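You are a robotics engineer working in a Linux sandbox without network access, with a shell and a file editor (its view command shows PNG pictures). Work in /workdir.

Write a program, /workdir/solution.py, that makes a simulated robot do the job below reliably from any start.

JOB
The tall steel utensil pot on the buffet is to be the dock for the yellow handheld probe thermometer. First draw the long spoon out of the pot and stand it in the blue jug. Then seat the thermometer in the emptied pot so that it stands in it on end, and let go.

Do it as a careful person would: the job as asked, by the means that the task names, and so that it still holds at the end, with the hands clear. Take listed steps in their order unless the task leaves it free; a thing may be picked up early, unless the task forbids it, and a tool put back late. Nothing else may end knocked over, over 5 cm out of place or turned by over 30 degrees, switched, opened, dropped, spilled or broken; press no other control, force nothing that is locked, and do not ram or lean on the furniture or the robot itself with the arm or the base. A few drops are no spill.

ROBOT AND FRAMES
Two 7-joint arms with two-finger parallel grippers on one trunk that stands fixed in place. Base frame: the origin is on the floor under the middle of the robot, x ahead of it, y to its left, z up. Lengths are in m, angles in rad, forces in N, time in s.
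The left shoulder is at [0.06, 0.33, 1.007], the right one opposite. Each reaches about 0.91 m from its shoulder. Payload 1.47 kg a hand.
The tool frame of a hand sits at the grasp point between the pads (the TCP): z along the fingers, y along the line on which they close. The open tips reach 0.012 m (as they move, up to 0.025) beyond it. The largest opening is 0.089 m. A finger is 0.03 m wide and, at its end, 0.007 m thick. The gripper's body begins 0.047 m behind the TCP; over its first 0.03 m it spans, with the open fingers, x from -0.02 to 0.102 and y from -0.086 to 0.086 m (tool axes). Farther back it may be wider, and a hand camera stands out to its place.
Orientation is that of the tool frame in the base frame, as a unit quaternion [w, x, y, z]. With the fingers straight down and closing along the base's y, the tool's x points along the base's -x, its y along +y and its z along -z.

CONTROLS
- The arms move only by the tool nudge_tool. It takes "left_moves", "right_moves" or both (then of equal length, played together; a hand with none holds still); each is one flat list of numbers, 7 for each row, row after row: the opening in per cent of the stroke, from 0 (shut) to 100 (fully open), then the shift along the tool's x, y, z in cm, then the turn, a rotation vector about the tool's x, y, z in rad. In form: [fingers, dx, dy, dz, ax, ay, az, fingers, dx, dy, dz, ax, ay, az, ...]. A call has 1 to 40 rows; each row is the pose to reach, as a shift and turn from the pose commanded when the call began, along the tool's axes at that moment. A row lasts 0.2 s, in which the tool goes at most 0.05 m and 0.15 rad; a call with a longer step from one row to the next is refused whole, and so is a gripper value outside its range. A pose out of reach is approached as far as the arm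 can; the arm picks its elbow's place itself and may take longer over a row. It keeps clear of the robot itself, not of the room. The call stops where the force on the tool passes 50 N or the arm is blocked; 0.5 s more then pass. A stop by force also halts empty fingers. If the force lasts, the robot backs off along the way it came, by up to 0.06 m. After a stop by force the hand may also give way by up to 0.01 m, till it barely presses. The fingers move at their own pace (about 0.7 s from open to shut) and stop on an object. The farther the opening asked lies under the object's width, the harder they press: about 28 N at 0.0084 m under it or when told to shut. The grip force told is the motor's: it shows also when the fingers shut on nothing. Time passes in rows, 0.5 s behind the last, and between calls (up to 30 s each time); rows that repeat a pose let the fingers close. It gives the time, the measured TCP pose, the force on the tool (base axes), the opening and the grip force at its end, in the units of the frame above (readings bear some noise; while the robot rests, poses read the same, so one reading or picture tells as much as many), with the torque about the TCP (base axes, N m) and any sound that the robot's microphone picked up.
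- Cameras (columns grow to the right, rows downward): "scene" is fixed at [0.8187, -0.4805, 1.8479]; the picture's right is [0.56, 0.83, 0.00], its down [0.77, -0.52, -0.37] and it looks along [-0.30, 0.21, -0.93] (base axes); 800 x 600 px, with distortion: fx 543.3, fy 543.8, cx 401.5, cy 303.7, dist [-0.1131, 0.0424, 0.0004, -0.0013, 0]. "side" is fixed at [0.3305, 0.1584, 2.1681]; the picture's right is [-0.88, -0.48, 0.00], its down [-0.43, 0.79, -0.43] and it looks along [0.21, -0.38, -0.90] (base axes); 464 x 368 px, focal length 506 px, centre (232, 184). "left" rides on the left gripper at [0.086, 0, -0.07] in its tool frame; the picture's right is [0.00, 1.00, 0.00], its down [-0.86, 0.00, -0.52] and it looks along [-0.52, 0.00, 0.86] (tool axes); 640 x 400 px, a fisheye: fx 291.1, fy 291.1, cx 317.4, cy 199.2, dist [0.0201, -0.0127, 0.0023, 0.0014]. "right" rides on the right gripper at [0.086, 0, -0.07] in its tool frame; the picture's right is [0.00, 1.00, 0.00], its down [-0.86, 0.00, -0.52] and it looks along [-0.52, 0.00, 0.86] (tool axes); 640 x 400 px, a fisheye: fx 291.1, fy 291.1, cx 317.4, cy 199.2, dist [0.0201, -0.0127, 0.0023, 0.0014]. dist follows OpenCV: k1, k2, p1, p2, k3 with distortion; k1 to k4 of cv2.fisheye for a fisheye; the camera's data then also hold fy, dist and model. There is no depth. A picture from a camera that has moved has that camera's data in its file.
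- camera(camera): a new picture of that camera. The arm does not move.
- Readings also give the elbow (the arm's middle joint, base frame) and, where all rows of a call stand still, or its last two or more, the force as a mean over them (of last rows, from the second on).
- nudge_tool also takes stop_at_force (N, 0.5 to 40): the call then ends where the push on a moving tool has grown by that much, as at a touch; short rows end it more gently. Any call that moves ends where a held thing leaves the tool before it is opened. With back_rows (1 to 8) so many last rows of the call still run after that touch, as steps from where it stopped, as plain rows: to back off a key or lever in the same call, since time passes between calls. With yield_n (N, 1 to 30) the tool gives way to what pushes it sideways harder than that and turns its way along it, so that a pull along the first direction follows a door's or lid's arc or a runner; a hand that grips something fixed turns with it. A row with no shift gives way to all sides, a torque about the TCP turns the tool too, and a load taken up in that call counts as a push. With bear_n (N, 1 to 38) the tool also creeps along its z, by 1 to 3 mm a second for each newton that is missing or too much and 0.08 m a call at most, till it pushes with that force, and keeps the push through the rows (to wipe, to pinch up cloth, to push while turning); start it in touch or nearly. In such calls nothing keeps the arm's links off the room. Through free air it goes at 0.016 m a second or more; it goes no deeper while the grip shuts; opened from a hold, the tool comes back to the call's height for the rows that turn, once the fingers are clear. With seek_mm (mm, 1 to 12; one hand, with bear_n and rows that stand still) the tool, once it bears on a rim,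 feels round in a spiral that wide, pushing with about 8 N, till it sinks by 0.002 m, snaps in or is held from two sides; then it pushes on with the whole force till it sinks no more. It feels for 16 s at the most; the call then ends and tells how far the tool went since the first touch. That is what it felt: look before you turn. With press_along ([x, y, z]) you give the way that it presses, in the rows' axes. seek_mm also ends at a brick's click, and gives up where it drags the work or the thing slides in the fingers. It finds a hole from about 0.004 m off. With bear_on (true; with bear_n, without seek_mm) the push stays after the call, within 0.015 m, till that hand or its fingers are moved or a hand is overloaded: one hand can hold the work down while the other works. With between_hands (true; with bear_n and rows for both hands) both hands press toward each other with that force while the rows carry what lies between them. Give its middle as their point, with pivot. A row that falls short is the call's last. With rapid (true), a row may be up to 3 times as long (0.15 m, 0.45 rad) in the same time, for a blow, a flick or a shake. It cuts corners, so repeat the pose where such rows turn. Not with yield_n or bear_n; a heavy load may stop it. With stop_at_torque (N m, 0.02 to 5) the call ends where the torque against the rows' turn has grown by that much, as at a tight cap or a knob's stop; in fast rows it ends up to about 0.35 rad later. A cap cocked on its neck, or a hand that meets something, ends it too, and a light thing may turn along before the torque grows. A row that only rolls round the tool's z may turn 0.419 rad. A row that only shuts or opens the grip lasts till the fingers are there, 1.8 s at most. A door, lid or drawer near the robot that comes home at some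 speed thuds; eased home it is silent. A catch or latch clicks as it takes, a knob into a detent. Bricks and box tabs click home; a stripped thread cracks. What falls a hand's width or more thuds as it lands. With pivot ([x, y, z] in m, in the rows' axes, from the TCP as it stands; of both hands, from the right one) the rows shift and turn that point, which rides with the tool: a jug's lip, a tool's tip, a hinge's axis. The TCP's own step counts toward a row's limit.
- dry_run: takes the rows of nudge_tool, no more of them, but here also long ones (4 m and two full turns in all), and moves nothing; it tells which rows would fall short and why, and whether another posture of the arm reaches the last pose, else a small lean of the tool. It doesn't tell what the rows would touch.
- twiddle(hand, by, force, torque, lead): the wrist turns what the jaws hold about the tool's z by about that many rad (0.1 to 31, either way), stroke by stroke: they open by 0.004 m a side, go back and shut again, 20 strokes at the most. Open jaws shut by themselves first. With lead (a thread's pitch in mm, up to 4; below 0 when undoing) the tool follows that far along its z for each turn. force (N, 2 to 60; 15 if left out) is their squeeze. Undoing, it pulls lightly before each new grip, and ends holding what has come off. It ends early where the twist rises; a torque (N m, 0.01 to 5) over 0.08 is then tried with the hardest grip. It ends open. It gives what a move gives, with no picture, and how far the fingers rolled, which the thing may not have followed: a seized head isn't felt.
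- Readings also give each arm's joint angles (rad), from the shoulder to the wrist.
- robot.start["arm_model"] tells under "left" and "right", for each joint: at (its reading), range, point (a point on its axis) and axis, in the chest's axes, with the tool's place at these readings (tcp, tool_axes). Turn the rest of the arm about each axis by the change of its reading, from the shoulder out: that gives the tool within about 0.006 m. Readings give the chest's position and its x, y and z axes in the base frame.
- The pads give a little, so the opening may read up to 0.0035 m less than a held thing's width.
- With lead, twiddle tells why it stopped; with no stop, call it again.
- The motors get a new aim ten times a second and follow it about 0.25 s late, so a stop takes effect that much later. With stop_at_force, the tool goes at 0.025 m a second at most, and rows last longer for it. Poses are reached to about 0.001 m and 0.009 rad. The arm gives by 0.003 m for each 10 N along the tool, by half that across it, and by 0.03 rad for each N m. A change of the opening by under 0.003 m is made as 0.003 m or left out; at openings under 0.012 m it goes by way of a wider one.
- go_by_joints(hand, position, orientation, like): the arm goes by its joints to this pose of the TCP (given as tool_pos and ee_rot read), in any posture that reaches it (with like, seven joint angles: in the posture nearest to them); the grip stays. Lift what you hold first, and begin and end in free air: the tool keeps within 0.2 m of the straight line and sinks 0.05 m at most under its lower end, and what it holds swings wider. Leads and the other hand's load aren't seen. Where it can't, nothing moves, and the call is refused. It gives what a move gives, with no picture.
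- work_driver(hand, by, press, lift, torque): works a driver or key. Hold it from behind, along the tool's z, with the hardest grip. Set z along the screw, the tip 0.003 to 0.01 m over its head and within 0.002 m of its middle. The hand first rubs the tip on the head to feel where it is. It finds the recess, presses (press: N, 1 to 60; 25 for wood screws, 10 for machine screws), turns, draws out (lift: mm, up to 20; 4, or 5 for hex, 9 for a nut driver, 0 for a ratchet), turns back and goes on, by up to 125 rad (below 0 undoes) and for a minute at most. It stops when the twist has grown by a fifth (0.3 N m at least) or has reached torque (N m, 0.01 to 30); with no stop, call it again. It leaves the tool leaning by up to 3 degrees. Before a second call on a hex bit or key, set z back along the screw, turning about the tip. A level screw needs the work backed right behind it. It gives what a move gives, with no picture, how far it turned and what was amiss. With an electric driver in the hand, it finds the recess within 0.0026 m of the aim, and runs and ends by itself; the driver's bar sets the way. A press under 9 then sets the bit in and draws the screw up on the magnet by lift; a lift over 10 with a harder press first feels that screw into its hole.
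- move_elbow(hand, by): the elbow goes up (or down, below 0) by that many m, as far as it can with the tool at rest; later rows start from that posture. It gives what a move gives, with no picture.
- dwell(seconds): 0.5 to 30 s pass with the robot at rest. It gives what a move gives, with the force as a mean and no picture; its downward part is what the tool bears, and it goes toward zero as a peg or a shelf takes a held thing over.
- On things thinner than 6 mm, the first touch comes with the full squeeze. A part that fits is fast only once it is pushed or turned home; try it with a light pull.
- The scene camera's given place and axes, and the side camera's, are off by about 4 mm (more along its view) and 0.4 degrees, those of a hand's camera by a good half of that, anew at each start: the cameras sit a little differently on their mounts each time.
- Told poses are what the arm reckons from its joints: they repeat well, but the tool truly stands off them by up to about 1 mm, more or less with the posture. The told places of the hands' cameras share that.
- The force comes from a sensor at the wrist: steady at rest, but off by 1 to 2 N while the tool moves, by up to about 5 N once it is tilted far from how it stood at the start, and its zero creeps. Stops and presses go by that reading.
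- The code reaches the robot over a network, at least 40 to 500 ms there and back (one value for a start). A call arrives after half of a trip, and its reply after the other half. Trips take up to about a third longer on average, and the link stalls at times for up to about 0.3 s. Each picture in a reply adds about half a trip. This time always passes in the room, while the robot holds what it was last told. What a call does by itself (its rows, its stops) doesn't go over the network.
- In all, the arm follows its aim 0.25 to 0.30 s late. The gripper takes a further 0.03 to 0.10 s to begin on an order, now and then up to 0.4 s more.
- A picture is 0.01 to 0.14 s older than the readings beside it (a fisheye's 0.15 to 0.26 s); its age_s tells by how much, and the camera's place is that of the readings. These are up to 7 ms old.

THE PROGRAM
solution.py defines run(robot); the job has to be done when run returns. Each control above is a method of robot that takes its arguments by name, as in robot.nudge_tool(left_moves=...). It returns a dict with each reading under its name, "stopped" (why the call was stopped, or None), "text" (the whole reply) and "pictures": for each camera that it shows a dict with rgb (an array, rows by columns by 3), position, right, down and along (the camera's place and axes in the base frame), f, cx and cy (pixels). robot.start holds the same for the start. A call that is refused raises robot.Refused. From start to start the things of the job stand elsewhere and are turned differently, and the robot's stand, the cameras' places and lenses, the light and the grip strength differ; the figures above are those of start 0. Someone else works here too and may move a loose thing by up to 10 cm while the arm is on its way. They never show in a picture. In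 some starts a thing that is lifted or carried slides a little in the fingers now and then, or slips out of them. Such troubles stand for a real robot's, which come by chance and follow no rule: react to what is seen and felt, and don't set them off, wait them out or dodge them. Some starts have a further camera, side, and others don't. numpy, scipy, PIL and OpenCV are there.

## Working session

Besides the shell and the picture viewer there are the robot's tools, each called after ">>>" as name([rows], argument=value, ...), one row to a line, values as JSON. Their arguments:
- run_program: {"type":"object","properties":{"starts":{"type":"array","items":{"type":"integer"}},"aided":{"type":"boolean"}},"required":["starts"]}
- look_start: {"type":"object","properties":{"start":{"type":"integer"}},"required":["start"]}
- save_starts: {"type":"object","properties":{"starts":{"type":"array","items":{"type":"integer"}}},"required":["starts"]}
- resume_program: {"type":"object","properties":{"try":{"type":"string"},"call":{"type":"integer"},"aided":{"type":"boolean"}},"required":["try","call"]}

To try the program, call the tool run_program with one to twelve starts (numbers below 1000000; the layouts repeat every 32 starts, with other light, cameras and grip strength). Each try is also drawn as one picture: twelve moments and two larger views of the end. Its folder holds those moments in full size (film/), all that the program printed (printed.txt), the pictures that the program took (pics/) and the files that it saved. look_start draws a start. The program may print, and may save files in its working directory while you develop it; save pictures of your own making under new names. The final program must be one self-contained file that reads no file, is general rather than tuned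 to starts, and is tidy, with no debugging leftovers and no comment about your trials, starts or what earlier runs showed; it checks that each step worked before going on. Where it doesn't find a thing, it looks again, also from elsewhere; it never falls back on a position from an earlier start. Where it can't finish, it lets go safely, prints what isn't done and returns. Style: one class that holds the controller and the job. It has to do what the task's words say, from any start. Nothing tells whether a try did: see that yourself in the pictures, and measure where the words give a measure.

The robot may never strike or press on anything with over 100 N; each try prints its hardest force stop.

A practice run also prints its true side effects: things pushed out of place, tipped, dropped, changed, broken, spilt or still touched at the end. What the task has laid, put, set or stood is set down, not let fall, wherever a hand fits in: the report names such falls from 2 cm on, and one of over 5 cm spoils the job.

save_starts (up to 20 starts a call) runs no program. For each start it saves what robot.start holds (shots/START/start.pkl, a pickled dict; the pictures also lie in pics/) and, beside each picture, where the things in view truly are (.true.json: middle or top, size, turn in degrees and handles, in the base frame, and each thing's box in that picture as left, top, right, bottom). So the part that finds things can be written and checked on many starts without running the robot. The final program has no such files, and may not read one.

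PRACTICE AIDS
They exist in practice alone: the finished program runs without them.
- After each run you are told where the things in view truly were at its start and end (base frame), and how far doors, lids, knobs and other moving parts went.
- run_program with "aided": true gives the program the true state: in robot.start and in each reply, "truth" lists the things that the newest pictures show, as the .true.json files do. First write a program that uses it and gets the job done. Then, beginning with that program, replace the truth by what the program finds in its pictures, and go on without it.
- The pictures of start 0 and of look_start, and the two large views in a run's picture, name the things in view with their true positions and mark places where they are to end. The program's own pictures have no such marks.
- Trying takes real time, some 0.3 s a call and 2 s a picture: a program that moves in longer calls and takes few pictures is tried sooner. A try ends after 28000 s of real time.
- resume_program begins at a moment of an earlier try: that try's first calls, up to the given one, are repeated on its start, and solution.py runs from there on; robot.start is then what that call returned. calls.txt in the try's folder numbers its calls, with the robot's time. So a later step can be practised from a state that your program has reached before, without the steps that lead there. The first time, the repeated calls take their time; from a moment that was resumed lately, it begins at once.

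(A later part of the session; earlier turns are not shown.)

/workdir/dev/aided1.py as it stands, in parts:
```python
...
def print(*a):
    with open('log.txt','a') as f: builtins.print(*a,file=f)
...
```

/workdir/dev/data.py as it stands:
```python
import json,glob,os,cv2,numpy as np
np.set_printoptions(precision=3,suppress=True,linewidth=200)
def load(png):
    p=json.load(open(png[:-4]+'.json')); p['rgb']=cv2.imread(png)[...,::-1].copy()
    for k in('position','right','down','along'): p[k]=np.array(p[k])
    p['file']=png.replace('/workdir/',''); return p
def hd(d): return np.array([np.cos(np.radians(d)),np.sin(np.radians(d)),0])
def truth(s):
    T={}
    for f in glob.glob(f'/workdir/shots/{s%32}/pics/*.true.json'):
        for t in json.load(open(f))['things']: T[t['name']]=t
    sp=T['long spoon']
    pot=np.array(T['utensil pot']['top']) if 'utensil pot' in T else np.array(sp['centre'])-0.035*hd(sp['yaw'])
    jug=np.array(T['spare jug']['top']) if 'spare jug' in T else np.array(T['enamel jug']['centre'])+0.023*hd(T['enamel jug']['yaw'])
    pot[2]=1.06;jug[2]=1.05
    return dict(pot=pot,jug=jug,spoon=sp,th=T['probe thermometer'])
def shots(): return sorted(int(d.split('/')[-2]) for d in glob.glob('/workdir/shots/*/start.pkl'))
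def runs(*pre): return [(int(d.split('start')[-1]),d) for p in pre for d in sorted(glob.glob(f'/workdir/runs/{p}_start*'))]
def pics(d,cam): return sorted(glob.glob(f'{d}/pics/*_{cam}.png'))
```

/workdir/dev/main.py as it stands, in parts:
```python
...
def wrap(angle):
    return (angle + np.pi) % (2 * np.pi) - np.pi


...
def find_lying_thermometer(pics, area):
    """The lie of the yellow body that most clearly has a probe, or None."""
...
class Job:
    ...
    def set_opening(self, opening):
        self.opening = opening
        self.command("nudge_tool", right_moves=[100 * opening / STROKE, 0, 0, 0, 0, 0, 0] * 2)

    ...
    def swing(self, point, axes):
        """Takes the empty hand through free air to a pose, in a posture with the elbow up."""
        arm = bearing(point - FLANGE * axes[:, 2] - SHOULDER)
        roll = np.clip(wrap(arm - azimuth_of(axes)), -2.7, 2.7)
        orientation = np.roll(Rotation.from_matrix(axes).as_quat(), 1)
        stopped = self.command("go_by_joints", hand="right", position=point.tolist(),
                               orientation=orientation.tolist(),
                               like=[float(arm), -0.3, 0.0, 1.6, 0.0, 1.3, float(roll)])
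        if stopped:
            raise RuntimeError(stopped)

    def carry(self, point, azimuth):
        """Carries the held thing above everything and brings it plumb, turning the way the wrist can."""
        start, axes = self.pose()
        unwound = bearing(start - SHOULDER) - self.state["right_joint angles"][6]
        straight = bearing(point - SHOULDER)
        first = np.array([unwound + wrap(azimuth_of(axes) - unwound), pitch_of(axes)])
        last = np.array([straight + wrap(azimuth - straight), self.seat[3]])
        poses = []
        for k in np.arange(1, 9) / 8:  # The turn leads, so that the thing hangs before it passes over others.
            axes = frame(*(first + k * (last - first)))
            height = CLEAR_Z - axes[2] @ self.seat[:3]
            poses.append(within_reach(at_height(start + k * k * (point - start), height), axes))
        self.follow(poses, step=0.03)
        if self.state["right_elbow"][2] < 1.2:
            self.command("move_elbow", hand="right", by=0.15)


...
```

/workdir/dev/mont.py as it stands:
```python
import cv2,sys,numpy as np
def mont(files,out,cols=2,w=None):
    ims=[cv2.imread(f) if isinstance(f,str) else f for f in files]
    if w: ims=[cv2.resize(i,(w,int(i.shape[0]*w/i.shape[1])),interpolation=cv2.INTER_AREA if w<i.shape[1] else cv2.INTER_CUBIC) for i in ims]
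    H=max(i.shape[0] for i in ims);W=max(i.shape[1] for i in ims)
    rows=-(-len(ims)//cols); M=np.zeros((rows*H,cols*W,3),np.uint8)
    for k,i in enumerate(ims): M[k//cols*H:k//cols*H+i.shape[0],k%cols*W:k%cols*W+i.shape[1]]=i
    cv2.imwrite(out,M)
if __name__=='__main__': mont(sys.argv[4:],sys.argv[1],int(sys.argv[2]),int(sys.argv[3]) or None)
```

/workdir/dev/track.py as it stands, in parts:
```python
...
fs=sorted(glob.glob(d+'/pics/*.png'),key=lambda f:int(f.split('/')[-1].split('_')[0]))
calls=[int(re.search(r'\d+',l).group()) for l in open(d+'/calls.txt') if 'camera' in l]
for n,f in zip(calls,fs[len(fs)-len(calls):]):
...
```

>>> run_program(starts=[141,142,143,144,145,146,147,148,149,150,151,152])

```text
start 141: the program ran to its end; ended at 249 s after 149 calls; force stops 0; side effects: none; picture: runs/041_start141/film.png
truly, at the start (base frame, m): long spoon middle [0.803, -0.321, 1.02], turned 20.0 degrees; spare jug top [0.42, -0.203, 0.905], turned -19.0 degrees; probe thermometer middle [0.349, -0.369, 0.909], turned -22.0 degrees; margarine tub lid middle [0.418, 0.069, 0.961], turned -66.0 degrees; cheese slice middle [0.299, 0.089, 0.927], turned 66.0 degrees; cheese slice middle [0.301, 0.087, 0.918], turned -12.0 degrees; margarine tub middle [0.418, 0.069, 0.933], turned -66.0 degrees; cheese slice middle [0.311, 0.1, 0.921], turned 14.0 degrees; cheese slice middle [0.299, 0.109, 0.924], turned 40.0 degrees; enamel jug middle [0.398, -0.196, 0.975], turned -19.0 degrees; cheese slice middle [0.303, 0.087, 0.909], turned -90.0 degrees; cream cheese tub lid middle [0.418, 0.164, 0.981], turned -75.0 degrees; cheese slice middle [0.297, 0.107, 0.915], turned -38.0 degrees; cheese slice middle [0.31, 0.104, 0.912],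 turned -64.0 degrees; jam pouch middle [0.541, -0.339, 0.977], turned -96.0 degrees; cheese platter middle [0.358, 0.104, 0.908], turned -90.0 degrees
truly, at the end (base frame, m): long spoon middle [0.431, -0.172, 1.019], turned 65.0 degrees; spare jug top [0.42, -0.203, 0.905], turned -19.0 degrees; probe thermometer middle [0.802, -0.325, 1.013], turned -151.0 degrees; enamel jug middle [0.398, -0.196, 0.975], turned -19.0 degrees; cream cheese tub lid middle [0.418, 0.164, 0.981], turned -75.0 degrees; jam pouch middle [0.541, -0.339, 0.977], turned -96.0 degrees; jam pouch middle [0.593, -0.339, 0.977], turned -96.0 degrees; cream cheese tub middle [0.418, 0.164, 0.943], turned -75.0 degrees; margarine tub lid middle [0.418, 0.069, 0.961], turned -66.0 degrees; cheese slice middle [0.299, 0.109, 0.924], turned 40.0 degrees; cheese slice middle [0.299, 0.089, 0.927], turned 66.0 degrees; cheese slice middle [0.311, 0.1, 0.921], turned 14.0 degrees; jam pouch middle [0.645, -0.339, 0.977], turned -96.0 degrees; cheese slice middle [0.297, 0.107, 0.915], turned -38.0 degrees; thermometer button middle [0.798, -0.324, 1.099], slid to -0.0 (shut 0.0, open 0.003); cheese slice middle [0.301, 0.087, 0.918], turned -12.0 degrees
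truly, parts that move: bread tongs arm turns from 0 (shut) to 14 (open) degrees: -0 at the start, -0 to -0 on the way, -0 at the end; thermometer button slides from 0 (shut) to 3 (open) mm: -0 at the start, -0 to -0 on the way, -0 at the end; bread box lid turns from 0 (shut) to 88 (open) degrees: -0 at the start, -0 to -0 on the way, -0 at the end; toaster cancel button slides from 0 (shut) to 2 (open) mm: -0 at the start, -0 to -0 on the way, -0 at the end; toaster browning dial turns from 0 (shut) to 250 (open) degrees: 100 at the start, 100 to 100 on the way, 100 at the end; toaster lever slides from 0 (shut) to 76 (open) mm: -0 at the start, -0 to -0 on the way, -0 at the end

start 142: the program ran to its end; ended at 194 s after 144 calls; force stops 0; side effects: none; picture: runs/041_start142/film.png
truly, at the start (base frame, m): long spoon middle [0.611, -0.188, 1.02], turned -138.0 degrees; spare jug top [0.441, -0.215, 0.905], turned -20.0 degrees; probe thermometer middle [0.348, -0.446, 0.909], turned -93.0 degrees; utensil pot top [0.637, -0.164, 0.904], turned -158.0 degrees; margarine tub lid middle [0.468, 0.069, 0.961], turned -66.0 degrees; margarine tub middle [0.468, 0.069, 0.933], turned -66.0 degrees; cheese slice middle [0.349, 0.089, 0.927], turned 66.0 degrees; cream cheese tub lid middle [0.468, 0.164, 0.981], turned -75.0 degrees; cheese slice middle [0.351, 0.087, 0.918], turned -12.0 degrees; cheese slice middle [0.361, 0.1, 0.921], turned 14.0 degrees; cheese slice middle [0.349, 0.109, 0.924], turned 40.0 degrees; cheese slice middle [0.353, 0.087, 0.909], turned -90.0 degrees; cheese slice middle [0.36, 0.104, 0.912], turned -64.0 degrees; cheese slice middle [0.347, 0.107, 0.915], turned -38.0 degrees; cheese platter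 middle [0.408, 0.104, 0.908], turned -90.0 degrees; enamel jug middle [0.42, -0.207, 0.975], turned -20.0 degrees
truly, at the end (base frame, m): long spoon middle [0.458, -0.184, 1.021], turned -120.0 degrees; spare jug top [0.441, -0.215, 0.905], turned -20.0 degrees; probe thermometer middle [0.656, -0.139, 1.014], turned -134.0 degrees; utensil pot top [0.638, -0.164, 0.904], turned -157.0 degrees; thermometer button middle [0.654, -0.143, 1.099], slid to -0.0 (shut 0.0, open 0.003); enamel jug middle [0.42, -0.207, 0.975], turned -20.0 degrees; cream cheese tub lid middle [0.468, 0.164, 0.981], turned -75.0 degrees; jam pouch middle [0.591, -0.338, 0.977], turned -96.0 degrees; utensil pot middle [0.638, -0.164, 0.98], turned -157.0 degrees; cheese slice middle [0.349, 0.109, 0.924], turned 40.0 degrees; cheese slice middle [0.349, 0.089, 0.927], turned 66.0 degrees; jam pouch middle [0.643, -0.338, 0.977], turned -96.0 degrees; cheese slice middle [0.361, 0.1, 0.921], turned 14.0 degrees; cheese slice middle [0.347, 0.107, 0.915], turned -38.0 degrees; cream cheese tub middle [0.468, 0.164, 0.943], turned -75.0 degrees; cheese slice middle [0.351, 0.087, 0.918], turned -12.0 degrees
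truly, parts that move: thermometer button slides from 0 (shut) to 3 (open) mm: -0 at the start, -0 to -0 on the way, -0 at the end; toaster cancel button slides from 0 (shut) to 2 (open) mm: -0 at the start, -0 to -0 on the way, -0 at the end; toaster lever slides from 0 (shut) to 76 (open) mm: -0 at the start, -0 to -0 on the way, -0 at the end; toaster browning dial turns from 0 (shut) to 250 (open) degrees: 100 at the start, 100 to 100 on the way, 100 at the end; bread tongs arm turns from 0 (shut) to 14 (open) degrees: -0 at the start, -0 to -0 on the way, -0 at the end

start 143: the program ran to its end; ended at 213 s after 153 calls; force stops 0; side effects: none; picture: runs/041_start143/film.png
truly, at the start (base frame, m): long spoon middle [0.846, -0.23, 1.02], turned 21.0 degrees; spare jug top [0.461, -0.175, 0.905], turned -137.0 degrees; probe thermometer middle [0.336, -0.359, 0.909], turned 102.0 degrees; utensil pot top [0.813, -0.243, 0.904], turned 1.0 degrees; margarine tub lid middle [0.468, 0.069, 0.961], turned -66.0 degrees; cheese slice middle [0.349, 0.089, 0.927], turned 66.0 degrees; thermometer button middle [0.354, -0.442, 0.921], slid to -0.0 (shut 0.0, open 0.003); cheese slice middle [0.351, 0.087, 0.918], turned -12.0 degrees; cheese slice middle [0.349, 0.109, 0.924], turned 40.0 degrees; cheese slice middle [0.361, 0.1, 0.921], turned 14.0 degrees; cheese slice middle [0.353, 0.087, 0.909], turned -90.0 degrees; enamel jug middle [0.478, -0.16, 0.975], turned -137.0 degrees; cheese slice middle [0.347, 0.107, 0.915], turned -38.0 degrees; cheese slice middle [0.36, 0.104, 0.912], turned -64.0 degrees; cream cheese tub lid middle [0.468, 0.164, 0.981], turned -75.0 degrees; margarine tub middle [0.468, 0.069, 0.933],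 turned -66.0 degrees
truly, at the end (base frame, m): long spoon middle [0.474, -0.144, 1.02], turned 61.0 degrees; spare jug top [0.461, -0.175, 0.905], turned -137.0 degrees; probe thermometer middle [0.844, -0.232, 1.014], turned -163.0 degrees; utensil pot top [0.813, -0.243, 0.904], turned 1.0 degrees; enamel jug middle [0.478, -0.16, 0.975], turned -137.0 degrees; cream cheese tub lid middle [0.468, 0.164, 0.981], turned -75.0 degrees; jam pouch middle [0.591, -0.338, 0.977], turned -96.0 degrees; cheese slice middle [0.349, 0.109, 0.924], turned 40.0 degrees; cheese slice middle [0.349, 0.089, 0.927], turned 66.0 degrees; jam pouch middle [0.643, -0.338, 0.977], turned -96.0 degrees; cheese slice middle [0.361, 0.1, 0.921], turned 14.0 degrees; cheese slice middle [0.347, 0.107, 0.915], turned -38.0 degrees; cream cheese tub middle [0.468, 0.164, 0.943], turned -75.0 degrees; cheese slice middle [0.351, 0.087, 0.918], turned -12.0 degrees; margarine tub lid middle [0.468, 0.069, 0.961], turned -66.0 degrees; cheese slice middle [0.36, 0.104, 0.912], turned -64.0 degrees
truly, parts that move: thermometer button slides from 0 (shut) to 3 (open) mm: -0 at the start, -0 to -0 on the way, -0 at the end; bread tongs arm turns from 0 (shut) to 14 (open) degrees: -0 at the start, -0 to -0 on the way, -0 at the end; toaster browning dial turns from 0 (shut) to 250 (open) degrees: 100 at the start, 100 to 100 on the way, 100 at the end; toaster lever slides from 0 (shut) to 76 (open) mm: -0 at the start, -0 to -0 on the way, -0 at the end; toaster cancel button slides from 0 (shut) to 2 (open) mm: -0 at the start, -0 to -0 on the way, -0 at the end; bread box lid turns from 0 (shut) to 88 (open) degrees: -0 at the start, -0 to -0 on the way, -0 at the end; toaster oven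 temperature dial turns from 0 (shut) to 270 (open) degrees: 0 at the start, 0 to 0 on the way, 0 at the end

start 144: the program ran to its end; ended at 236 s after 145 calls; force stops 0; side effects: none; picture: runs/041_start144/film.png
truly, at the start (base frame, m): long spoon middle [0.831, -0.294, 1.02], turned -71.0 degrees; spare jug top [0.433, -0.139, 0.905], turned -138.0 degrees; probe thermometer middle [0.363, -0.405, 0.909], turned -12.0 degrees; utensil pot top [0.82, -0.261, 0.904], turned -91.0 degrees; margarine tub lid middle [0.418, 0.069, 0.961], turned -66.0 degrees; cheese slice middle [0.299, 0.089, 0.927], turned 66.0 degrees; cheese slice middle [0.301, 0.087, 0.918], turned -12.0 degrees; cream cheese tub lid middle [0.418, 0.164, 0.981], turned -75.0 degrees; cheese slice middle [0.311, 0.1, 0.921], turned 14.0 degrees; cheese slice middle [0.299, 0.109, 0.924], turned 40.0 degrees; margarine tub middle [0.418, 0.069, 0.933], turned -66.0 degrees; cheese slice middle [0.303, 0.087, 0.909], turned -90.0 degrees; cheese slice middle [0.297, 0.107, 0.915], turned -38.0 degrees; cheese slice middle [0.31, 0.104, 0.912], turned -64.0 degrees; cheese platter middle [0.358, 0.104, 0.908], turned -90.0 degrees; jam pouch middle [0.541, -0.339, 0.977], turned -96.0 degrees
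truly, at the end (base frame, m): long spoon middle [0.444, -0.104, 1.021], turned 68.0 degrees; spare jug top [0.433, -0.139, 0.905], turned -138.0 degrees; probe thermometer middle [0.85, -0.251, 1.014], turned -156.0 degrees; utensil pot top [0.82, -0.261, 0.904], turned -91.0 degrees; cream cheese tub lid middle [0.418, 0.164, 0.981], turned -75.0 degrees; enamel jug middle [0.45, -0.124, 0.975], turned -138.0 degrees; jam pouch middle [0.541, -0.339, 0.977], turned -96.0 degrees; jam pouch middle [0.593, -0.339, 0.977], turned -96.0 degrees; cream cheese tub middle [0.418, 0.164, 0.943], turned -75.0 degrees; margarine tub lid middle [0.418, 0.069, 0.961], turned -66.0 degrees; cheese slice middle [0.299, 0.109, 0.924], turned 40.0 degrees; cheese slice middle [0.299, 0.089, 0.927], turned 66.0 degrees; cheese slice middle [0.311, 0.1, 0.921], turned 14.0 degrees; jam pouch middle [0.645, -0.339, 0.977], turned -96.0 degrees; cheese slice middle [0.297, 0.107, 0.915], turned -38.0 degrees; cheese slice middle [0.301, 0.087, 0.918], turned -12.0 degrees
truly, parts that move: bread tongs arm turns from 0 (shut) to 14 (open) degrees: -0 at the start, -0 to -0 on the way, -0 at the end; thermometer button slides from 0 (shut) to 3 (open) mm: -0 at the start, -0 to -0 on the way, -0 at the end; toaster browning dial turns from 0 (shut) to 250 (open) degrees: 100 at the start, 100 to 100 on the way, 100 at the end; toaster cancel button slides from 0 (shut) to 2 (open) mm: -0 at the start, -0 to -0 on the way, -0 at the end; toaster lever slides from 0 (shut) to 76 (open) mm: -0 at the start, -0 to -0 on the way, -0 at the end; bread box lid turns from 0 (shut) to 88 (open) degrees: -0 at the start, -0 to -0 on the way, -0 at the end

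start 145: the program ran to its end; ended at 330 s after 202 calls; force stops 0; side effects: none; picture: runs/041_start145/film.png
truly, at the start (base frame, m): long spoon middle [0.843, -0.294, 1.02], turned 84.0 degrees; spare jug top [0.459, -0.26, 0.905], turned 98.0 degrees; probe thermometer middle [0.37, -0.53, 0.909], turned -90.0 degrees; utensil pot top [0.84, -0.329, 0.904], turned 64.0 degrees; margarine tub lid middle [0.468, 0.019, 0.961], turned -66.0 degrees; cheese slice middle [0.349, 0.039, 0.927], turned 66.0 degrees; margarine tub middle [0.468, 0.019, 0.933], turned -66.0 degrees; cheese slice middle [0.351, 0.037, 0.918], turned -12.0 degrees; cheese slice middle [0.361, 0.05, 0.921], turned 14.0 degrees; cheese slice middle [0.349, 0.059, 0.924], turned 40.0 degrees; cream cheese tub lid middle [0.468, 0.114, 0.981], turned -75.0 degrees; cheese slice middle [0.353, 0.037, 0.909], turned -90.0 degrees; cheese slice middle [0.36, 0.054, 0.912], turned -64.0 degrees; cheese slice middle [0.347, 0.057, 0.915], turned -38.0 degrees; cheese platter middle [0.408, 0.054, 0.908], turned -90.0 degrees; thermometer button middle [0.37, -0.445, 0.921], slid to -0.0 (shut 0.0, open 0.003)
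truly, at the end (base frame, m): long spoon middle [0.482, -0.234, 1.02], turned 52.0 degrees; spare jug top [0.459, -0.26, 0.905], turned 98.0 degrees; probe thermometer middle [0.872, -0.322, 1.014], turned -172.0 degrees; utensil pot top [0.84, -0.329, 0.904], turned 64.0 degrees; enamel jug middle [0.462, -0.282, 0.975], turned 98.0 degrees; cream cheese tub lid middle [0.468, 0.114, 0.981], turned -75.0 degrees; jam pouch middle [0.591, -0.389, 0.977], turned -96.0 degrees; napkin wad middle [0.384, 0.456, 0.983], turned -90.0 degrees; cheese slice middle [0.349, 0.059, 0.924], turned 40.0 degrees; jam pouch middle [0.643, -0.389, 0.977], turned -96.0 degrees; cream cheese tub middle [0.468, 0.114, 0.943], turned -75.0 degrees; napkin wad middle [0.384, 0.473, 0.98], turned -90.0 degrees; cheese slice middle [0.349, 0.039, 0.927], turned 66.0 degrees; cheese slice middle [0.361, 0.05, 0.921], turned 14.0 degrees; cheese slice middle [0.347, 0.057, 0.915], turned -38.0 degrees; cheese slice middle [0.36, 0.054, 0.912], turned -64.0 degrees
truly, parts that move: thermometer button slides from 0 (shut) to 3 (open) mm: -0 at the start, -0 to -0 on the way, -0 at the end; bread tongs arm turns from 0 (shut) to 14 (open) degrees: -0 at the start, -0 to -0 on the way, -0 at the end; bread box lid turns from 0 (shut) to 88 (open) degrees: -0 at the start, -0 to -0 on the way, -0 at the end; toaster browning dial turns from 0 (shut) to 250 (open) degrees: 100 at the start, 100 to 100 on the way, 100 at the end; toaster cancel button slides from 0 (shut) to 2 (open) mm: -0 at the start, -0 to -0 on the way, -0 at the end; toaster lever slides from 0 (shut) to 76 (open) mm: -0 at the start, -0 to -0 on the way, -0 at the end; toaster oven temperature dial turns from 0 (shut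) to 270 (open) degrees: 0 at the start, 0 to 0 on the way, 0 at the end

start 146: the program ran to its end; ended at 190 s after 129 calls; force stops 0; side effects: none; picture: runs/041_start146/film.png
truly, at the start (base frame, m): long spoon middle [0.78, -0.227, 1.02], turned 110.0 degrees; spare jug top [0.575, -0.157, 0.905], turned 15.0 degrees; probe thermometer middle [0.366, -0.43, 0.909], turned 82.0 degrees; utensil pot top [0.792, -0.26, 0.904], turned 90.0 degrees; cheese slice middle [0.349, 0.039, 0.927], turned 66.0 degrees; margarine tub lid middle [0.468, 0.019, 0.961], turned -66.0 degrees; cheese slice middle [0.349, 0.059, 0.924], turned 40.0 degrees; cheese slice middle [0.351, 0.037, 0.918], turned -12.0 degrees; cheese slice middle [0.361, 0.05, 0.921], turned 14.0 degrees; cream cheese tub lid middle [0.468, 0.114, 0.981], turned -75.0 degrees; cheese slice middle [0.347, 0.057, 0.915], turned -38.0 degrees; cheese slice middle [0.353, 0.037, 0.909], turned -90.0 degrees; cheese slice middle [0.36, 0.054, 0.912], turned -64.0 degrees; thermometer button middle [0.355, -0.514, 0.921], slid to -0.0 (shut 0.0, open 0.003); margarine tub middle [0.468, 0.019, 0.933], turned -66.0 degrees; cheese platter middle [0.408, 0.054, 0.908], turned -90.0 degrees
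truly, at the end (base frame, m): long spoon middle [0.608, -0.14, 1.021], turned 148.0 degrees; spare jug top [0.575, -0.157, 0.905], turned 15.0 degrees; probe thermometer middle [0.821, -0.247, 1.014], turned -163.0 degrees; utensil pot top [0.792, -0.259, 0.904], turned 88.0 degrees; enamel jug middle [0.553, -0.163, 0.975], turned 15.0 degrees; cream cheese tub lid middle [0.468, 0.114, 0.981], turned -75.0 degrees; jam pouch middle [0.591, -0.389, 0.977], turned -96.0 degrees; napkin wad middle [0.384, 0.456, 0.983], turned -90.0 degrees; cheese slice middle [0.349, 0.059, 0.924], turned 40.0 degrees; jam pouch middle [0.643, -0.389, 0.977], turned -96.0 degrees; cream cheese tub middle [0.468, 0.114, 0.943], turned -75.0 degrees; thermometer button middle [0.817, -0.249, 1.099], slid to -0.0 (shut 0.0, open 0.003); napkin wad middle [0.384, 0.473, 0.98], turned -90.0 degrees; cheese slice middle [0.349, 0.039, 0.927], turned 66.0 degrees; cheese slice middle [0.361, 0.05, 0.921], turned 14.0 degrees; cheese slice middle [0.347, 0.057, 0.915], turned -38.0 degrees
truly, parts that move: thermometer button slides from 0 (shut) to 3 (open) mm: -0 at the start, -0 to -0 on the way, -0 at the end; bread tongs arm turns from 0 (shut) to 14 (open) degrees: -0 at the start, -0 to -0 on the way, -0 at the end; toaster browning dial turns from 0 (shut) to 250 (open) degrees: 100 at the start, 100 to 100 on the way, 100 at the end; toaster lever slides from 0 (shut) to 76 (open) mm: -0 at the start, -0 to -0 on the way, -0 at the end; toaster cancel button slides from 0 (shut) to 2 (open) mm: -0 at the start, -0 to -0 on the way, -0 at the end; bread box lid turns from 0 (shut) to 88 (open) degrees: -0 at the start, -0 to -0 on the way, -0 at the end; toaster oven temperature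 dial turns from 0 (shut) to 270 (open) degrees: 0 at the start, 0 to 0 on the way, 0 at the end

start 147: the program ran to its end; ended at 239 s after 181 calls; force stops 0; side effects: none; picture: runs/041_start147/film.png
truly, at the start (base frame, m): long spoon middle [0.619, -0.108, 1.02], turned -145.0 degrees; spare jug top [0.353, -0.119, 0.905], turned 137.0 degrees; probe thermometer middle [0.292, -0.379, 0.909], turned 104.0 degrees; utensil pot top [0.648, -0.088, 0.904], turned -165.0 degrees; napkin wad middle [0.334, 0.556, 0.983], turned -90.0 degrees; napkin wad middle [0.334, 0.573, 0.98], turned -90.0 degrees; napkin wad middle [0.334, 0.591, 0.977], turned -90.0 degrees; napkin wad middle [0.334, 0.608, 0.974], turned -90.0 degrees; napkin holder middle [0.334, 0.582, 0.97], turned -90.0 degrees; serving board middle [0.453, 0.391, 0.92], turned -90.0 degrees; sugar sachet middle [0.479, 0.601, 0.972], turned -89.0 degrees; sugar sachet middle [0.479, 0.601, 0.967], turned -90.0 degrees; enamel jug middle [0.37, -0.135, 0.975], turned 137.0 degrees; sugar sachet middle [0.479, 0.601, 0.962], turned -89.0 degrees; sugar sachet middle [0.479, 0.601, 0.957], turned -89.0 degrees; cream cheese tub lid middle [0.418, 0.214, 0.981], turned -75.0 degrees
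truly, at the end (base frame, m): long spoon middle [0.355, -0.083, 1.021], turned -96.0 degrees; spare jug top [0.353, -0.119, 0.905], turned 137.0 degrees; probe thermometer middle [0.675, -0.069, 1.014], turned -152.0 degrees; utensil pot top [0.648, -0.088, 0.904], turned -165.0 degrees; napkin wad middle [0.334, 0.556, 0.983], turned -90.0 degrees; napkin wad middle [0.334, 0.573, 0.98], turned -90.0 degrees; thermometer button middle [0.672, -0.073, 1.099], slid to -0.0 (shut 0.0, open 0.003); jam pouch middle [0.541, -0.288, 0.977], turned -96.0 degrees; napkin wad middle [0.334, 0.591, 0.977], turned -90.0 degrees; napkin wad middle [0.334, 0.608, 0.974], turned -90.0 degrees; jam pouch middle [0.593, -0.288, 0.977], turned -96.0 degrees; enamel jug middle [0.37, -0.134, 0.975], turned 137.0 degrees; napkin holder middle [0.334, 0.582, 0.97], turned -90.0 degrees; jam pouch middle [0.645, -0.288, 0.977], turned -96.0 degrees; wooden caddy middle [0.591, -0.288, 0.93], turned -90.0 degrees; serving board middle [0.453, 0.391, 0.92], turned -90.0 degrees
truly, parts that move: thermometer button slides from 0 (shut) to 3 (open) mm: -0 at the start, -0 to -0 on the way, -0 at the end; toaster lever slides from 0 (shut) to 76 (open) mm: -0 at the start, -0 to -0 on the way, -0 at the end; toaster browning dial turns from 0 (shut) to 250 (open) degrees: 100 at the start, 100 to 100 on the way, 100 at the end; bread tongs arm turns from 0 (shut) to 14 (open) degrees: -0 at the start, -0 to -0 on the way, -0 at the end; toaster cancel button slides from 0 (shut) to 2 (open) mm: -0 at the start, -0 to -0 on the way, -0 at the end; coffee maker lid turns from 0 (shut) to 100 (open) degrees: -0 at the start, -0 to -0 on the way, -0 at the end; toaster oven temperature dial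 turns from 0 (shut) to 270 (open) degrees: 0 at the start, 0 to 0 on the way, 0 at the end; bread box lid turns from 0 (shut) to 88 (open) degrees: -0 at the start, -0 to -0 on the way, -0 at the end

start 148: the program ran to its end; ended at 312 s after 209 calls; force stops 0; side effects: none; picture: runs/041_start148/film.png
truly, at the start (base frame, m): long spoon middle [0.644, -0.169, 1.02], turned -171.0 degrees; spare jug top [0.463, -0.187, 0.905], turned 81.0 degrees; probe thermometer middle [0.415, -0.415, 0.909], turned 90.0 degrees; utensil pot top [0.679, -0.163, 0.904], turned 169.0 degrees; margarine tub lid middle [0.468, 0.019, 0.961], turned -66.0 degrees; cream cheese tub lid middle [0.468, 0.114, 0.981], turned -75.0 degrees; cheese slice middle [0.349, 0.039, 0.927], turned 66.0 degrees; margarine tub middle [0.468, 0.019, 0.933], turned -66.0 degrees; cheese slice middle [0.361, 0.05, 0.921], turned 14.0 degrees; cheese slice middle [0.349, 0.059, 0.924], turned 40.0 degrees; cheese slice middle [0.351, 0.037, 0.918], turned -12.0 degrees; cheese slice middle [0.347, 0.057, 0.915], turned -38.0 degrees; cheese slice middle [0.36, 0.054, 0.912], turned -64.0 degrees; cheese slice middle [0.353, 0.037, 0.909], turned -90.0 degrees; thermometer button middle [0.415, -0.5, 0.921], slid to -0.0 (shut 0.0, open 0.003); cheese platter middle [0.408, 0.054, 0.908], turned -90.0 degrees
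truly, at the end (base frame, m): long spoon middle [0.48, -0.156, 1.021], turned -120.0 degrees; spare jug top [0.463, -0.187, 0.905], turned 81.0 degrees; probe thermometer middle [0.704, -0.141, 1.014], turned -140.0 degrees; utensil pot top [0.679, -0.163, 0.904], turned 169.0 degrees; thermometer button middle [0.7, -0.144, 1.099], slid to -0.0 (shut 0.0, open 0.003); enamel jug middle [0.459, -0.209, 0.975], turned 81.0 degrees; cream cheese tub lid middle [0.468, 0.114, 0.981], turned -75.0 degrees; jam pouch middle [0.591, -0.388, 0.977], turned -96.0 degrees; napkin wad middle [0.384, 0.456, 0.983], turned -90.0 degrees; cheese slice middle [0.349, 0.059, 0.924], turned 40.0 degrees; jam pouch middle [0.643, -0.388, 0.977], turned -96.0 degrees; cream cheese tub middle [0.468, 0.114, 0.943], turned -75.0 degrees; utensil pot middle [0.679, -0.163, 0.98], turned 169.0 degrees; napkin wad middle [0.384, 0.473, 0.98], turned -90.0 degrees; cheese slice middle [0.349, 0.039, 0.927], turned 66.0 degrees; cheese slice middle [0.361, 0.05, 0.921], turned 14.0 degrees
truly, parts that move: thermometer button slides from 0 (shut) to 3 (open) mm: -0 at the start, -0 to -0 on the way, -0 at the end; bread tongs arm turns from 0 (shut) to 14 (open) degrees: -0 at the start, -0 to -0 on the way, -0 at the end; toaster lever slides from 0 (shut) to 76 (open) mm: -0 at the start, -0 to -0 on the way, -0 at the end; toaster cancel button slides from 0 (shut) to 2 (open) mm: -0 at the start, -0 to -0 on the way, -0 at the end; toaster browning dial turns from 0 (shut) to 250 (open) degrees: 100 at the start, 100 to 100 on the way, 100 at the end; toaster oven temperature dial turns from 0 (shut) to 270 (open) degrees: 0 at the start, 0 to 0 on the way, 0 at the end

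start 149: the program ran to its end; ended at 256 s after 144 calls; force stops 0; side effects: none; picture: runs/041_start149/film.png
truly, at the start (base frame, m): long spoon middle [0.736, -0.218, 1.02], turned -148.0 degrees; spare jug top [0.313, -0.143, 0.905], turned -127.0 degrees; probe thermometer middle [0.27, -0.365, 0.909], turned -86.0 degrees; utensil pot top [0.766, -0.199, 0.904], turned -168.0 degrees; margarine tub lid middle [0.418, 0.119, 0.961], turned -66.0 degrees; enamel jug middle [0.327, -0.125, 0.975], turned -127.0 degrees; margarine tub middle [0.418, 0.119, 0.933], turned -66.0 degrees; cream cheese tub lid middle [0.418, 0.214, 0.981], turned -75.0 degrees; cheese slice middle [0.299, 0.139, 0.927], turned 66.0 degrees; cheese slice middle [0.301, 0.137, 0.918], turned -12.0 degrees; cheese slice middle [0.311, 0.15, 0.921], turned 14.0 degrees; cheese slice middle [0.299, 0.159, 0.924], turned 40.0 degrees; cheese slice middle [0.303, 0.137, 0.909], turned -90.0 degrees; cheese platter middle [0.358, 0.154, 0.908], turned -90.0 degrees; cheese slice middle [0.31, 0.154, 0.912], turned -64.0 degrees; jam pouch middle [0.541, -0.289, 0.977], turned -96.0 degrees
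truly, at the end (base frame, m): long spoon middle [0.312, -0.108, 1.021], turned -90.0 degrees; spare jug top [0.313, -0.143, 0.905], turned -127.0 degrees; probe thermometer middle [0.795, -0.185, 1.014], turned -153.0 degrees; utensil pot top [0.766, -0.199, 0.904], turned -168.0 degrees; cream cheese tub lid middle [0.418, 0.214, 0.981], turned -75.0 degrees; jam pouch middle [0.541, -0.289, 0.977], turned -96.0 degrees; jam pouch middle [0.593, -0.289, 0.977], turned -96.0 degrees; margarine tub lid middle [0.418, 0.119, 0.961], turned -66.0 degrees; enamel jug middle [0.327, -0.125, 0.975], turned -127.0 degrees; cheese slice middle [0.299, 0.159, 0.924], turned 40.0 degrees; cheese slice middle [0.299, 0.139, 0.927], turned 66.0 degrees; cream cheese tub middle [0.418, 0.214, 0.943], turned -75.0 degrees; cheese slice middle [0.311, 0.15, 0.921], turned 14.0 degrees; cheese slice middle [0.297, 0.157, 0.915], turned -38.0 degrees; cheese slice middle [0.301, 0.137, 0.918], turned -12.0 degrees; jam pouch middle [0.645, -0.289, 0.977], turned -96.0 degrees
truly, parts that move: thermometer button slides from 0 (shut) to 3 (open) mm: -0 at the start, -0 to -0 on the way, -0 at the end; bread tongs arm turns from 0 (shut) to 14 (open) degrees: -0 at the start, -0 to -0 on the way, -0 at the end; toaster browning dial turns from 0 (shut) to 250 (open) degrees: 100 at the start, 100 to 100 on the way, 100 at the end; toaster cancel button slides from 0 (shut) to 2 (open) mm: -0 at the start, -0 to -0 on the way, -0 at the end; toaster lever slides from 0 (shut) to 76 (open) mm: -0 at the start, -0 to -0 on the way, -0 at the end; bread box lid turns from 0 (shut) to 88 (open) degrees: -0 at the start, -0 to -0 on the way, -0 at the end

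start 150: the program ran to its end; ended at 225 s after 144 calls; force stops 0; side effects: none; picture: runs/041_start150/film.png
truly, at the start (base frame, m): long spoon middle [0.746, -0.082, 1.02], turned 129.0 degrees; spare jug top [0.463, -0.146, 0.905], turned -68.0 degrees; probe thermometer middle [0.342, -0.378, 0.909], turned -151.0 degrees; utensil pot top [0.768, -0.109, 0.904], turned 109.0 degrees; margarine tub lid middle [0.418, 0.069, 0.961], turned -66.0 degrees; cream cheese tub lid middle [0.418, 0.164, 0.981], turned -75.0 degrees; margarine tub middle [0.418, 0.069, 0.933], turned -66.0 degrees; cream cheese tub middle [0.418, 0.164, 0.943], turned -75.0 degrees; cheese slice middle [0.299, 0.089, 0.927], turned 66.0 degrees; cheese slice middle [0.311, 0.1, 0.921], turned 14.0 degrees; cheese slice middle [0.299, 0.109, 0.924], turned 40.0 degrees; cheese slice middle [0.301, 0.087, 0.918], turned -12.0 degrees; cheese platter middle [0.358, 0.104, 0.908], turned -90.0 degrees; thermometer button middle [0.416, -0.336, 0.921], slid to -0.0 (shut 0.0, open 0.003); cheese slice middle [0.31, 0.104, 0.912], turned -64.0 degrees; cheese slice middle [0.297, 0.107, 0.915], turned -38.0 degrees
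truly, at the end (base frame, m): long spoon middle [0.483, -0.115, 1.021], turned -176.0 degrees; spare jug top [0.463, -0.146, 0.905], turned -68.0 degrees; probe thermometer middle [0.798, -0.093, 1.014], turned -158.0 degrees; utensil pot top [0.771, -0.109, 0.904], turned 112.0 degrees; cream cheese tub lid middle [0.418, 0.164, 0.981], turned -75.0 degrees; enamel jug middle [0.455, -0.125, 0.975], turned -68.0 degrees; jam pouch middle [0.541, -0.339, 0.977], turned -96.0 degrees; jam pouch middle [0.593, -0.339, 0.977], turned -96.0 degrees; cream cheese tub middle [0.418, 0.164, 0.943], turned -75.0 degrees; margarine tub lid middle [0.418, 0.069, 0.961], turned -66.0 degrees; cheese slice middle [0.299, 0.109, 0.924], turned 40.0 degrees; cheese slice middle [0.299, 0.089, 0.927], turned 66.0 degrees; cheese slice middle [0.311, 0.1, 0.921], turned 14.0 degrees; jam pouch middle [0.645, -0.339, 0.977], turned -96.0 degrees; cheese slice middle [0.297, 0.107, 0.915], turned -38.0 degrees; cheese slice middle [0.301, 0.087, 0.918], turned -12.0 degrees
truly, parts that move: thermometer button slides from 0 (shut) to 3 (open) mm: -0 at the start, -0 to -0 on the way, -0 at the end; bread tongs arm turns from 0 (shut) to 14 (open) degrees: -0 at the start, -0 to -0 on the way, -0 at the end; toaster lever slides from 0 (shut) to 76 (open) mm: -0 at the start, -0 to -0 on the way, -0 at the end; toaster browning dial turns from 0 (shut) to 250 (open) degrees: 100 at the start, 100 to 100 on the way, 100 at the end; toaster cancel button slides from 0 (shut) to 2 (open) mm: -0 at the start, -0 to -0 on the way, -0 at the end

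start 151: the program ran to its end; ended at 215 s after 159 calls; force stops 0; side effects: none; picture: runs/041_start151/film.png
truly, at the start (base frame, m): long spoon middle [0.589, -0.191, 1.02], turned -151.0 degrees; spare jug top [0.411, -0.094, 0.905], turned 2.0 degrees; probe thermometer middle [0.352, -0.425, 0.909], turned 64.0 degrees; utensil pot top [0.62, -0.174, 0.904], turned -171.0 degrees; margarine tub lid middle [0.468, 0.069, 0.961], turned -66.0 degrees; enamel jug middle [0.388, -0.095, 0.975], turned 2.0 degrees; cheese slice middle [0.349, 0.089, 0.927], turned 66.0 degrees; margarine tub middle [0.468, 0.069, 0.933], turned -66.0 degrees; cream cheese tub lid middle [0.468, 0.164, 0.981], turned -75.0 degrees; cheese slice middle [0.351, 0.087, 0.918], turned -12.0 degrees; cheese slice middle [0.361, 0.1, 0.921], turned 14.0 degrees; cheese slice middle [0.349, 0.109, 0.924], turned 40.0 degrees; cheese slice middle [0.353, 0.087, 0.909], turned -90.0 degrees; cheese slice middle [0.36, 0.104, 0.912], turned -64.0 degrees; cheese slice middle [0.347, 0.107, 0.915], turned -38.0 degrees; cheese platter middle [0.408, 0.104, 0.908], turned -90.0 degrees
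truly, at the end (base frame, m): long spoon middle [0.422, -0.057, 1.022], turned -106.0 degrees; spare jug top [0.414, -0.093, 0.905], turned 7.0 degrees; probe thermometer middle [0.649, -0.158, 1.014], turned -157.0 degrees; utensil pot top [0.62, -0.174, 0.904], turned -171.0 degrees; thermometer button middle [0.646, -0.161, 1.099], slid to -0.0 (shut 0.0, open 0.003); cream cheese tub lid middle [0.468, 0.164, 0.981], turned -75.0 degrees; enamel jug middle [0.392, -0.096, 0.975], turned 7.0 degrees; jam pouch middle [0.591, -0.339, 0.977], turned -96.0 degrees; utensil pot middle [0.62, -0.174, 0.98], turned -171.0 degrees; cheese slice middle [0.349, 0.109, 0.924], turned 40.0 degrees; cheese slice middle [0.349, 0.089, 0.927], turned 66.0 degrees; jam pouch middle [0.643, -0.339, 0.977], turned -96.0 degrees; cheese slice middle [0.361, 0.1, 0.921], turned 14.0 degrees; cheese slice middle [0.347, 0.107, 0.915], turned -38.0 degrees; cream cheese tub middle [0.468, 0.164, 0.943], turned -75.0 degrees; cheese slice middle [0.351, 0.087, 0.918], turned -12.0 degrees
truly, parts that move: thermometer button slides from 0 (shut) to 3 (open) mm: -0 at the start, -0 to -0 on the way, -0 at the end; bread tongs arm turns from 0 (shut) to 14 (open) degrees: -0 at the start, -0 to -0 on the way, -0 at the end; toaster cancel button slides from 0 (shut) to 2 (open) mm: -0 at the start, -0 to -0 on the way, -0 at the end; toaster lever slides from 0 (shut) to 76 (open) mm: -0 at the start, -0 to -0 on the way, -0 at the end; toaster browning dial turns from 0 (shut) to 250 (open) degrees: 100 at the start, 100 to 100 on the way, 100 at the end; toaster oven temperature dial turns from 0 (shut) to 270 (open) degrees: 0 at the start, 0 to 0 on the way, 0 at the end

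start 152: the program ran to its end; ended at 219 s after 153 calls; force stops 0; side effects: none; picture: runs/041_start152/film.png
truly, at the start (base frame, m): long spoon middle [0.769, -0.167, 1.02], turned -51.0 degrees; spare jug top [0.488, -0.111, 0.905], turned 96.0 degrees; probe thermometer middle [0.339, -0.238, 0.909], turned 99.0 degrees; utensil pot top [0.747, -0.14, 0.904], turned -71.0 degrees; thermometer button middle [0.352, -0.322, 0.921], slid to -0.0 (shut 0.0, open 0.003); enamel jug middle [0.49, -0.134, 0.975], turned 96.0 degrees; jam pouch middle [0.591, -0.289, 0.977], turned -96.0 degrees; margarine tub lid middle [0.468, 0.119, 0.961], turned -66.0 degrees; bread tongs middle [0.556, -0.442, 0.907], turned -5.0 degrees; bread tongs arm middle [0.561, -0.423, 0.907], turned to -0.0 degrees (shut 0.0, open 14.0); cheese slice middle [0.349, 0.139, 0.927], turned 66.0 degrees; cheese slice middle [0.351, 0.137, 0.918], turned -12.0 degrees; cheese slice middle [0.349, 0.159, 0.924], turned 40.0 degrees; cheese slice middle [0.361, 0.15, 0.921], turned 14.0 degrees; jam pouch middle [0.643, -0.289, 0.977], turned -96.0 degrees; cheese slice middle [0.353, 0.137, 0.909], turned -90.0 degrees
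truly, at the end (base frame, m): long spoon middle [0.504, -0.079, 1.021], turned 57.0 degrees; spare jug top [0.488, -0.111, 0.905], turned 96.0 degrees; probe thermometer middle [0.775, -0.125, 1.014], turned -149.0 degrees; utensil pot top [0.748, -0.14, 0.904], turned -70.0 degrees; cream cheese tub lid middle [0.468, 0.214, 0.981], turned -75.0 degrees; enamel jug middle [0.49, -0.134, 0.975], turned 96.0 degrees; jam pouch middle [0.591, -0.289, 0.977], turned -96.0 degrees; cheese slice middle [0.349, 0.159, 0.924], turned 40.0 degrees; cheese slice middle [0.349, 0.139, 0.927], turned 66.0 degrees; cheese slice middle [0.361, 0.15, 0.921], turned 14.0 degrees; margarine tub lid middle [0.468, 0.119, 0.961], turned -66.0 degrees; cheese slice middle [0.347, 0.157, 0.915], turned -38.0 degrees; jam pouch middle [0.643, -0.289, 0.977], turned -96.0 degrees; cheese slice middle [0.351, 0.137, 0.918], turned -12.0 degrees; cheese slice middle [0.36, 0.154, 0.912], turned -64.0 degrees; thermometer button middle [0.771, -0.127, 1.099], slid to -0.0 (shut 0.0, open 0.003)
truly, parts that move: thermometer button slides from 0 (shut) to 3 (open) mm: -0 at the start, -0 to -0 on the way, -0 at the end; bread tongs arm turns from 0 (shut) to 14 (open) degrees: -0 at the start, -0 to -0 on the way, -0 at the end; toaster lever slides from 0 (shut) to 76 (open) mm: -0 at the start, -0 to -0 on the way, -0 at the end; toaster cancel button slides from 0 (shut) to 2 (open) mm: -0 at the start, -0 to -0 on the way, -0 at the end; toaster browning dial turns from 0 (shut) to 250 (open) degrees: 100 at the start, 100 to 100 on the way, 100 at the end; bread box lid turns from 0 (shut) to 88 (open) degrees: -0 at the start, -0 to -0 on the way, -0 at the end
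```

```bash
cd /workdir/dev && cat > events.py <<'EOF'
from data import *; import sys,re; import main as M
from mont import mont
ends=[]
for s,d in runs(*sys.argv[1:]):
    L=[l.split() for l in open(d+'/calls.txt')]
    seq=''.join({'nudge_tool':'n','go_by_joints':'G','dwell':'.','camera':'C','move_elbow':'e'}.get(l[3],'?') for l in L)
    print(s,repr(open(d+'/printed.txt').read()),seq)
    out=[]
    for f in pics(d,'scene'):
        lie=M.find_lying_thermometer([load(f)],M.BUFFET)
        out.append(f.split('/')[-1][:3]+(':%.3f,%.3f,%d'%(*lie[0][:2],np.degrees(M.wrap(lie[1]))) if lie else ':-'))
    print('    ',' '.join(out))
    ends.append(sorted(glob.glob(d+'/film/*'))[-1])
print(sorted(os.listdir(d+'/film')))
mont([pics(d,'right')[-2] for s,d in runs(*sys.argv[1:])],'/workdir/dev/ends_%s.png'%sys.argv[1],4,400)
EOF
python3 events.py 041
```

```text
141 '' nnG.CCG.CG.CCG.Cn.Cn.Cn.Cn.Cn.Cn.CGn.Cnnnnnn.Cnn.CnnnnnnnG.Cn.Cn.Cn.CnG.CCG.CG.CG.CGn.Cn.CnnnnnnnnGn.Cn.Cnnnnnn.Cnn.CCn.Cn.Cn.CnnnnnnnG.Cn.Cn.Cn.CnnG
     000:0.293,-0.343,-22 007:- 015:- 090:- 142:-
142 '' nnG.CCCG.CG.CCCG.Cn.Cn.Cn.Cn.Cn.Cn.CGn.Cnnnnnn.Cnn.CnnnnnnnG.Cn.Cn.Cn.CnG.CCCG.CG.CG.CGn.Cn.CnnnnnnnnGn.Cn.Cnnnnnn.Cn.Cn.CnnnnnnnG.Cn.Cn.Cn.CnnG
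     000:0.357,-0.388,-92 007:- 016:- 091:-
143 '' nnG.CCCG.CG.CCCG.Cn.Cn.Cn.Cn.Cn.Cn.CGn.Cnnnnnn.Cnn.CnnnnnnnG.Cn.Cn.Cn.CnG.CCCG.CG.CG.CGn.Cn.CnnnG.CCCG.CG.CG.CGn.Cn.Cnnnnnn.Cn.Cn.CnnnnnnnG.Cn.Cn.Cn.CnnG
     000:0.351,-0.414,102 007:- 016:- 091:- 119:-
144 '' nnG.CCCG.CG.CCCG.Cn.Cn.Cn.Cn.Cn.Cn.CGn.Cnnnnnn.Cnn.CnnnnnnnG.Cn.Cn.Cn.CnG.CCCG.CG.CG.CGn.Cn.CnnnnnnnnGn.Cn.Cnnnnnnn.Cn.Cn.CnnnnnnnG.Cn.Cn.Cn.CnnG
     000:0.290,-0.397,-11 007:0.290,-0.397,-11 016:0.290,-0.397,-11 093:0.290,-0.397,-11
145 '' nnG.CCCG.CG.CCCG.Cn.Cn.Cn.Cn.Cn.Cn.CGn.Cnnnnnn.Cnn.CnnnnnnnG.Cn.Cn.Cn.CnG.CCCG.CG.CG.CGn.Cn.CnnnnnnnnG.CCCG.CG.CG.CGn.Cn.CnnnnnnnnG.CCCG.CG.CG.CGn.Cn.CnnnnnnnnGn.Cn.Cnnnnnn.Cn.Cn.CnnnnnnnG.Cn.Cn.Cn.CnnG
     000:- 007:0.370,-0.467,-89 016:0.370,-0.466,-88 093:0.370,-0.466,-89 127:0.414,-0.485,-89 160:0.422,-0.480,-93
146 '' nnG.CCCG.CG.CCCG.Cn.Cn.Cn.Cn.Cn.Cn.CGn.Cnnnnnn.Cnn.CnnnnnnnG.Cn.Cn.Cn.CnG.CCCG.CG.CG.CGn.Cn.Cnnnnnn.Cn.Cn.CnnnnnnnG.Cn.Cn.Cn.CnnG
     000:0.360,-0.493,82 007:0.359,-0.493,82 016:0.359,-0.493,82 092:0.359,-0.493,82
147 '' nnG.CCCG.CG.CCCG.Cn.Cn.Cn.Cn.Cn.Cn.CGn.Cnnnnnn.Cnn.CnnnnnnnG.Cn.Cn.Cn.CnG.CCCG.CG.CG.CGn.Cn.CnnnG.CCCG.CG.CG.CGn.Cn.CnnnnnnnG.CCCG.CG.CG.CGn.Cn.Cnnnnnn.Cn.Cn.CnnnnnnnG.Cn.Cn.Cn.CnnG
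     000:0.311,-0.452,104 007:- 016:- 091:- 119:0.345,-0.368,98 150:0.351,-0.366,98
148 '' nnG.CCCG.CG.CCCG.Cn.Cn.Cn.Cn.Cn.Cn.CGn.Cnnnnnn.Cnn.CnnnnnnnG.Cn.Cn.Cn.CnG.CCCG.CG.CG.CGn.Cn.CnnnG.CCCG.CG.CG.CGn.Cn.CnnnnnnnG.CCCG.CG.CG.CGn.Cn.CnnnnnnnG.CCCG.CG.CG.CGn.Cn.Cnnnnnn.Cn.Cn.CnnnnnnnG.Cn.Cn.Cn.CnnG
     000:0.405,-0.475,90 007:0.405,-0.475,90 016:0.406,-0.474,91 092:0.405,-0.475,90 120:0.420,-0.533,90 152:0.420,-0.533,90 183:0.420,-0.530,90
149 '' nnG.CCCG.CG.CCCG.Cn.Cn.Cn.Cn.Cn.Cn.CGn.Cnnnnnn.Cnn.CnnnnnnnG.Cn.Cn.Cn.CnG.CCCG.CG.CG.CGn.Cn.CnnnnnnnnGn.Cn.Cnnnnnn.Cn.Cn.CnnnnnnnG.Cn.Cn.Cn.CnnG
     000:- 007:- 017:- 094:-
150 '' nnG.CCCG.CG.CCCG.Cn.Cn.Cn.Cn.Cn.Cn.CGn.Cnnnnnn.Cnn.CnnnnnnnG.Cn.Cn.Cn.CnG.CCCG.CG.CG.CGn.Cn.CnnnnnnnnGn.Cn.Cnnnnnn.Cn.Cn.CnnnnnnnG.Cn.Cn.Cn.CnnG
     000:0.400,-0.349,-150 007:0.400,-0.349,-149 016:0.400,-0.349,-149 092:0.400,-0.349,-150
151 '' nnG.CCCG.CG.CCCG.Cn.Cn.Cn.Cn.Cn.Cn.CGn.Cnnnnnn.Cnn.CnnnnnnnG.Cn.Cn.Cn.CnG.CCCG.CG.CG.CGn.Cn.CnnnnnnnnnG.CCCG.CG.CG.CGn.Cn.Cnnnnnn.Cn.Cn.CnnnnnnnG.Cn.Cn.Cn.CnnG
     000:0.323,-0.484,61 007:0.323,-0.484,61 016:0.323,-0.484,61 091:0.323,-0.484,61 126:0.398,-0.475,56
152 '' nnG.CCCG.CG.CCCG.Cn.Cn.Cn.Cn.Cn.Cn.CGn.Cnnnnnn.Cnn.CnnnnnnnG.Cn.Cn.Cn.CnG.CCCG.CG.CG.CGn.Cn.CnnnG.CCCG.CG.CG.CGn.Cn.Cnnnnnn.Cn.Cn.CnnnnnnnG.Cn.Cn.Cn.CnnG
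     000:0.345,-0.294,98 007:0.345,-0.295,99 016:0.345,-0.295,99 091:0.345,-0.295,98 119:0.396,-0.376,95
['00_0s.png', '01_14s.png', '02_28s.png', '03_43s.png', '04_66s.png', '05_85s.png', '06_102s.png', '07_119s.png', '08_135s.png', '09_155s.png', '10_188s.png', '11_219s.png']
```

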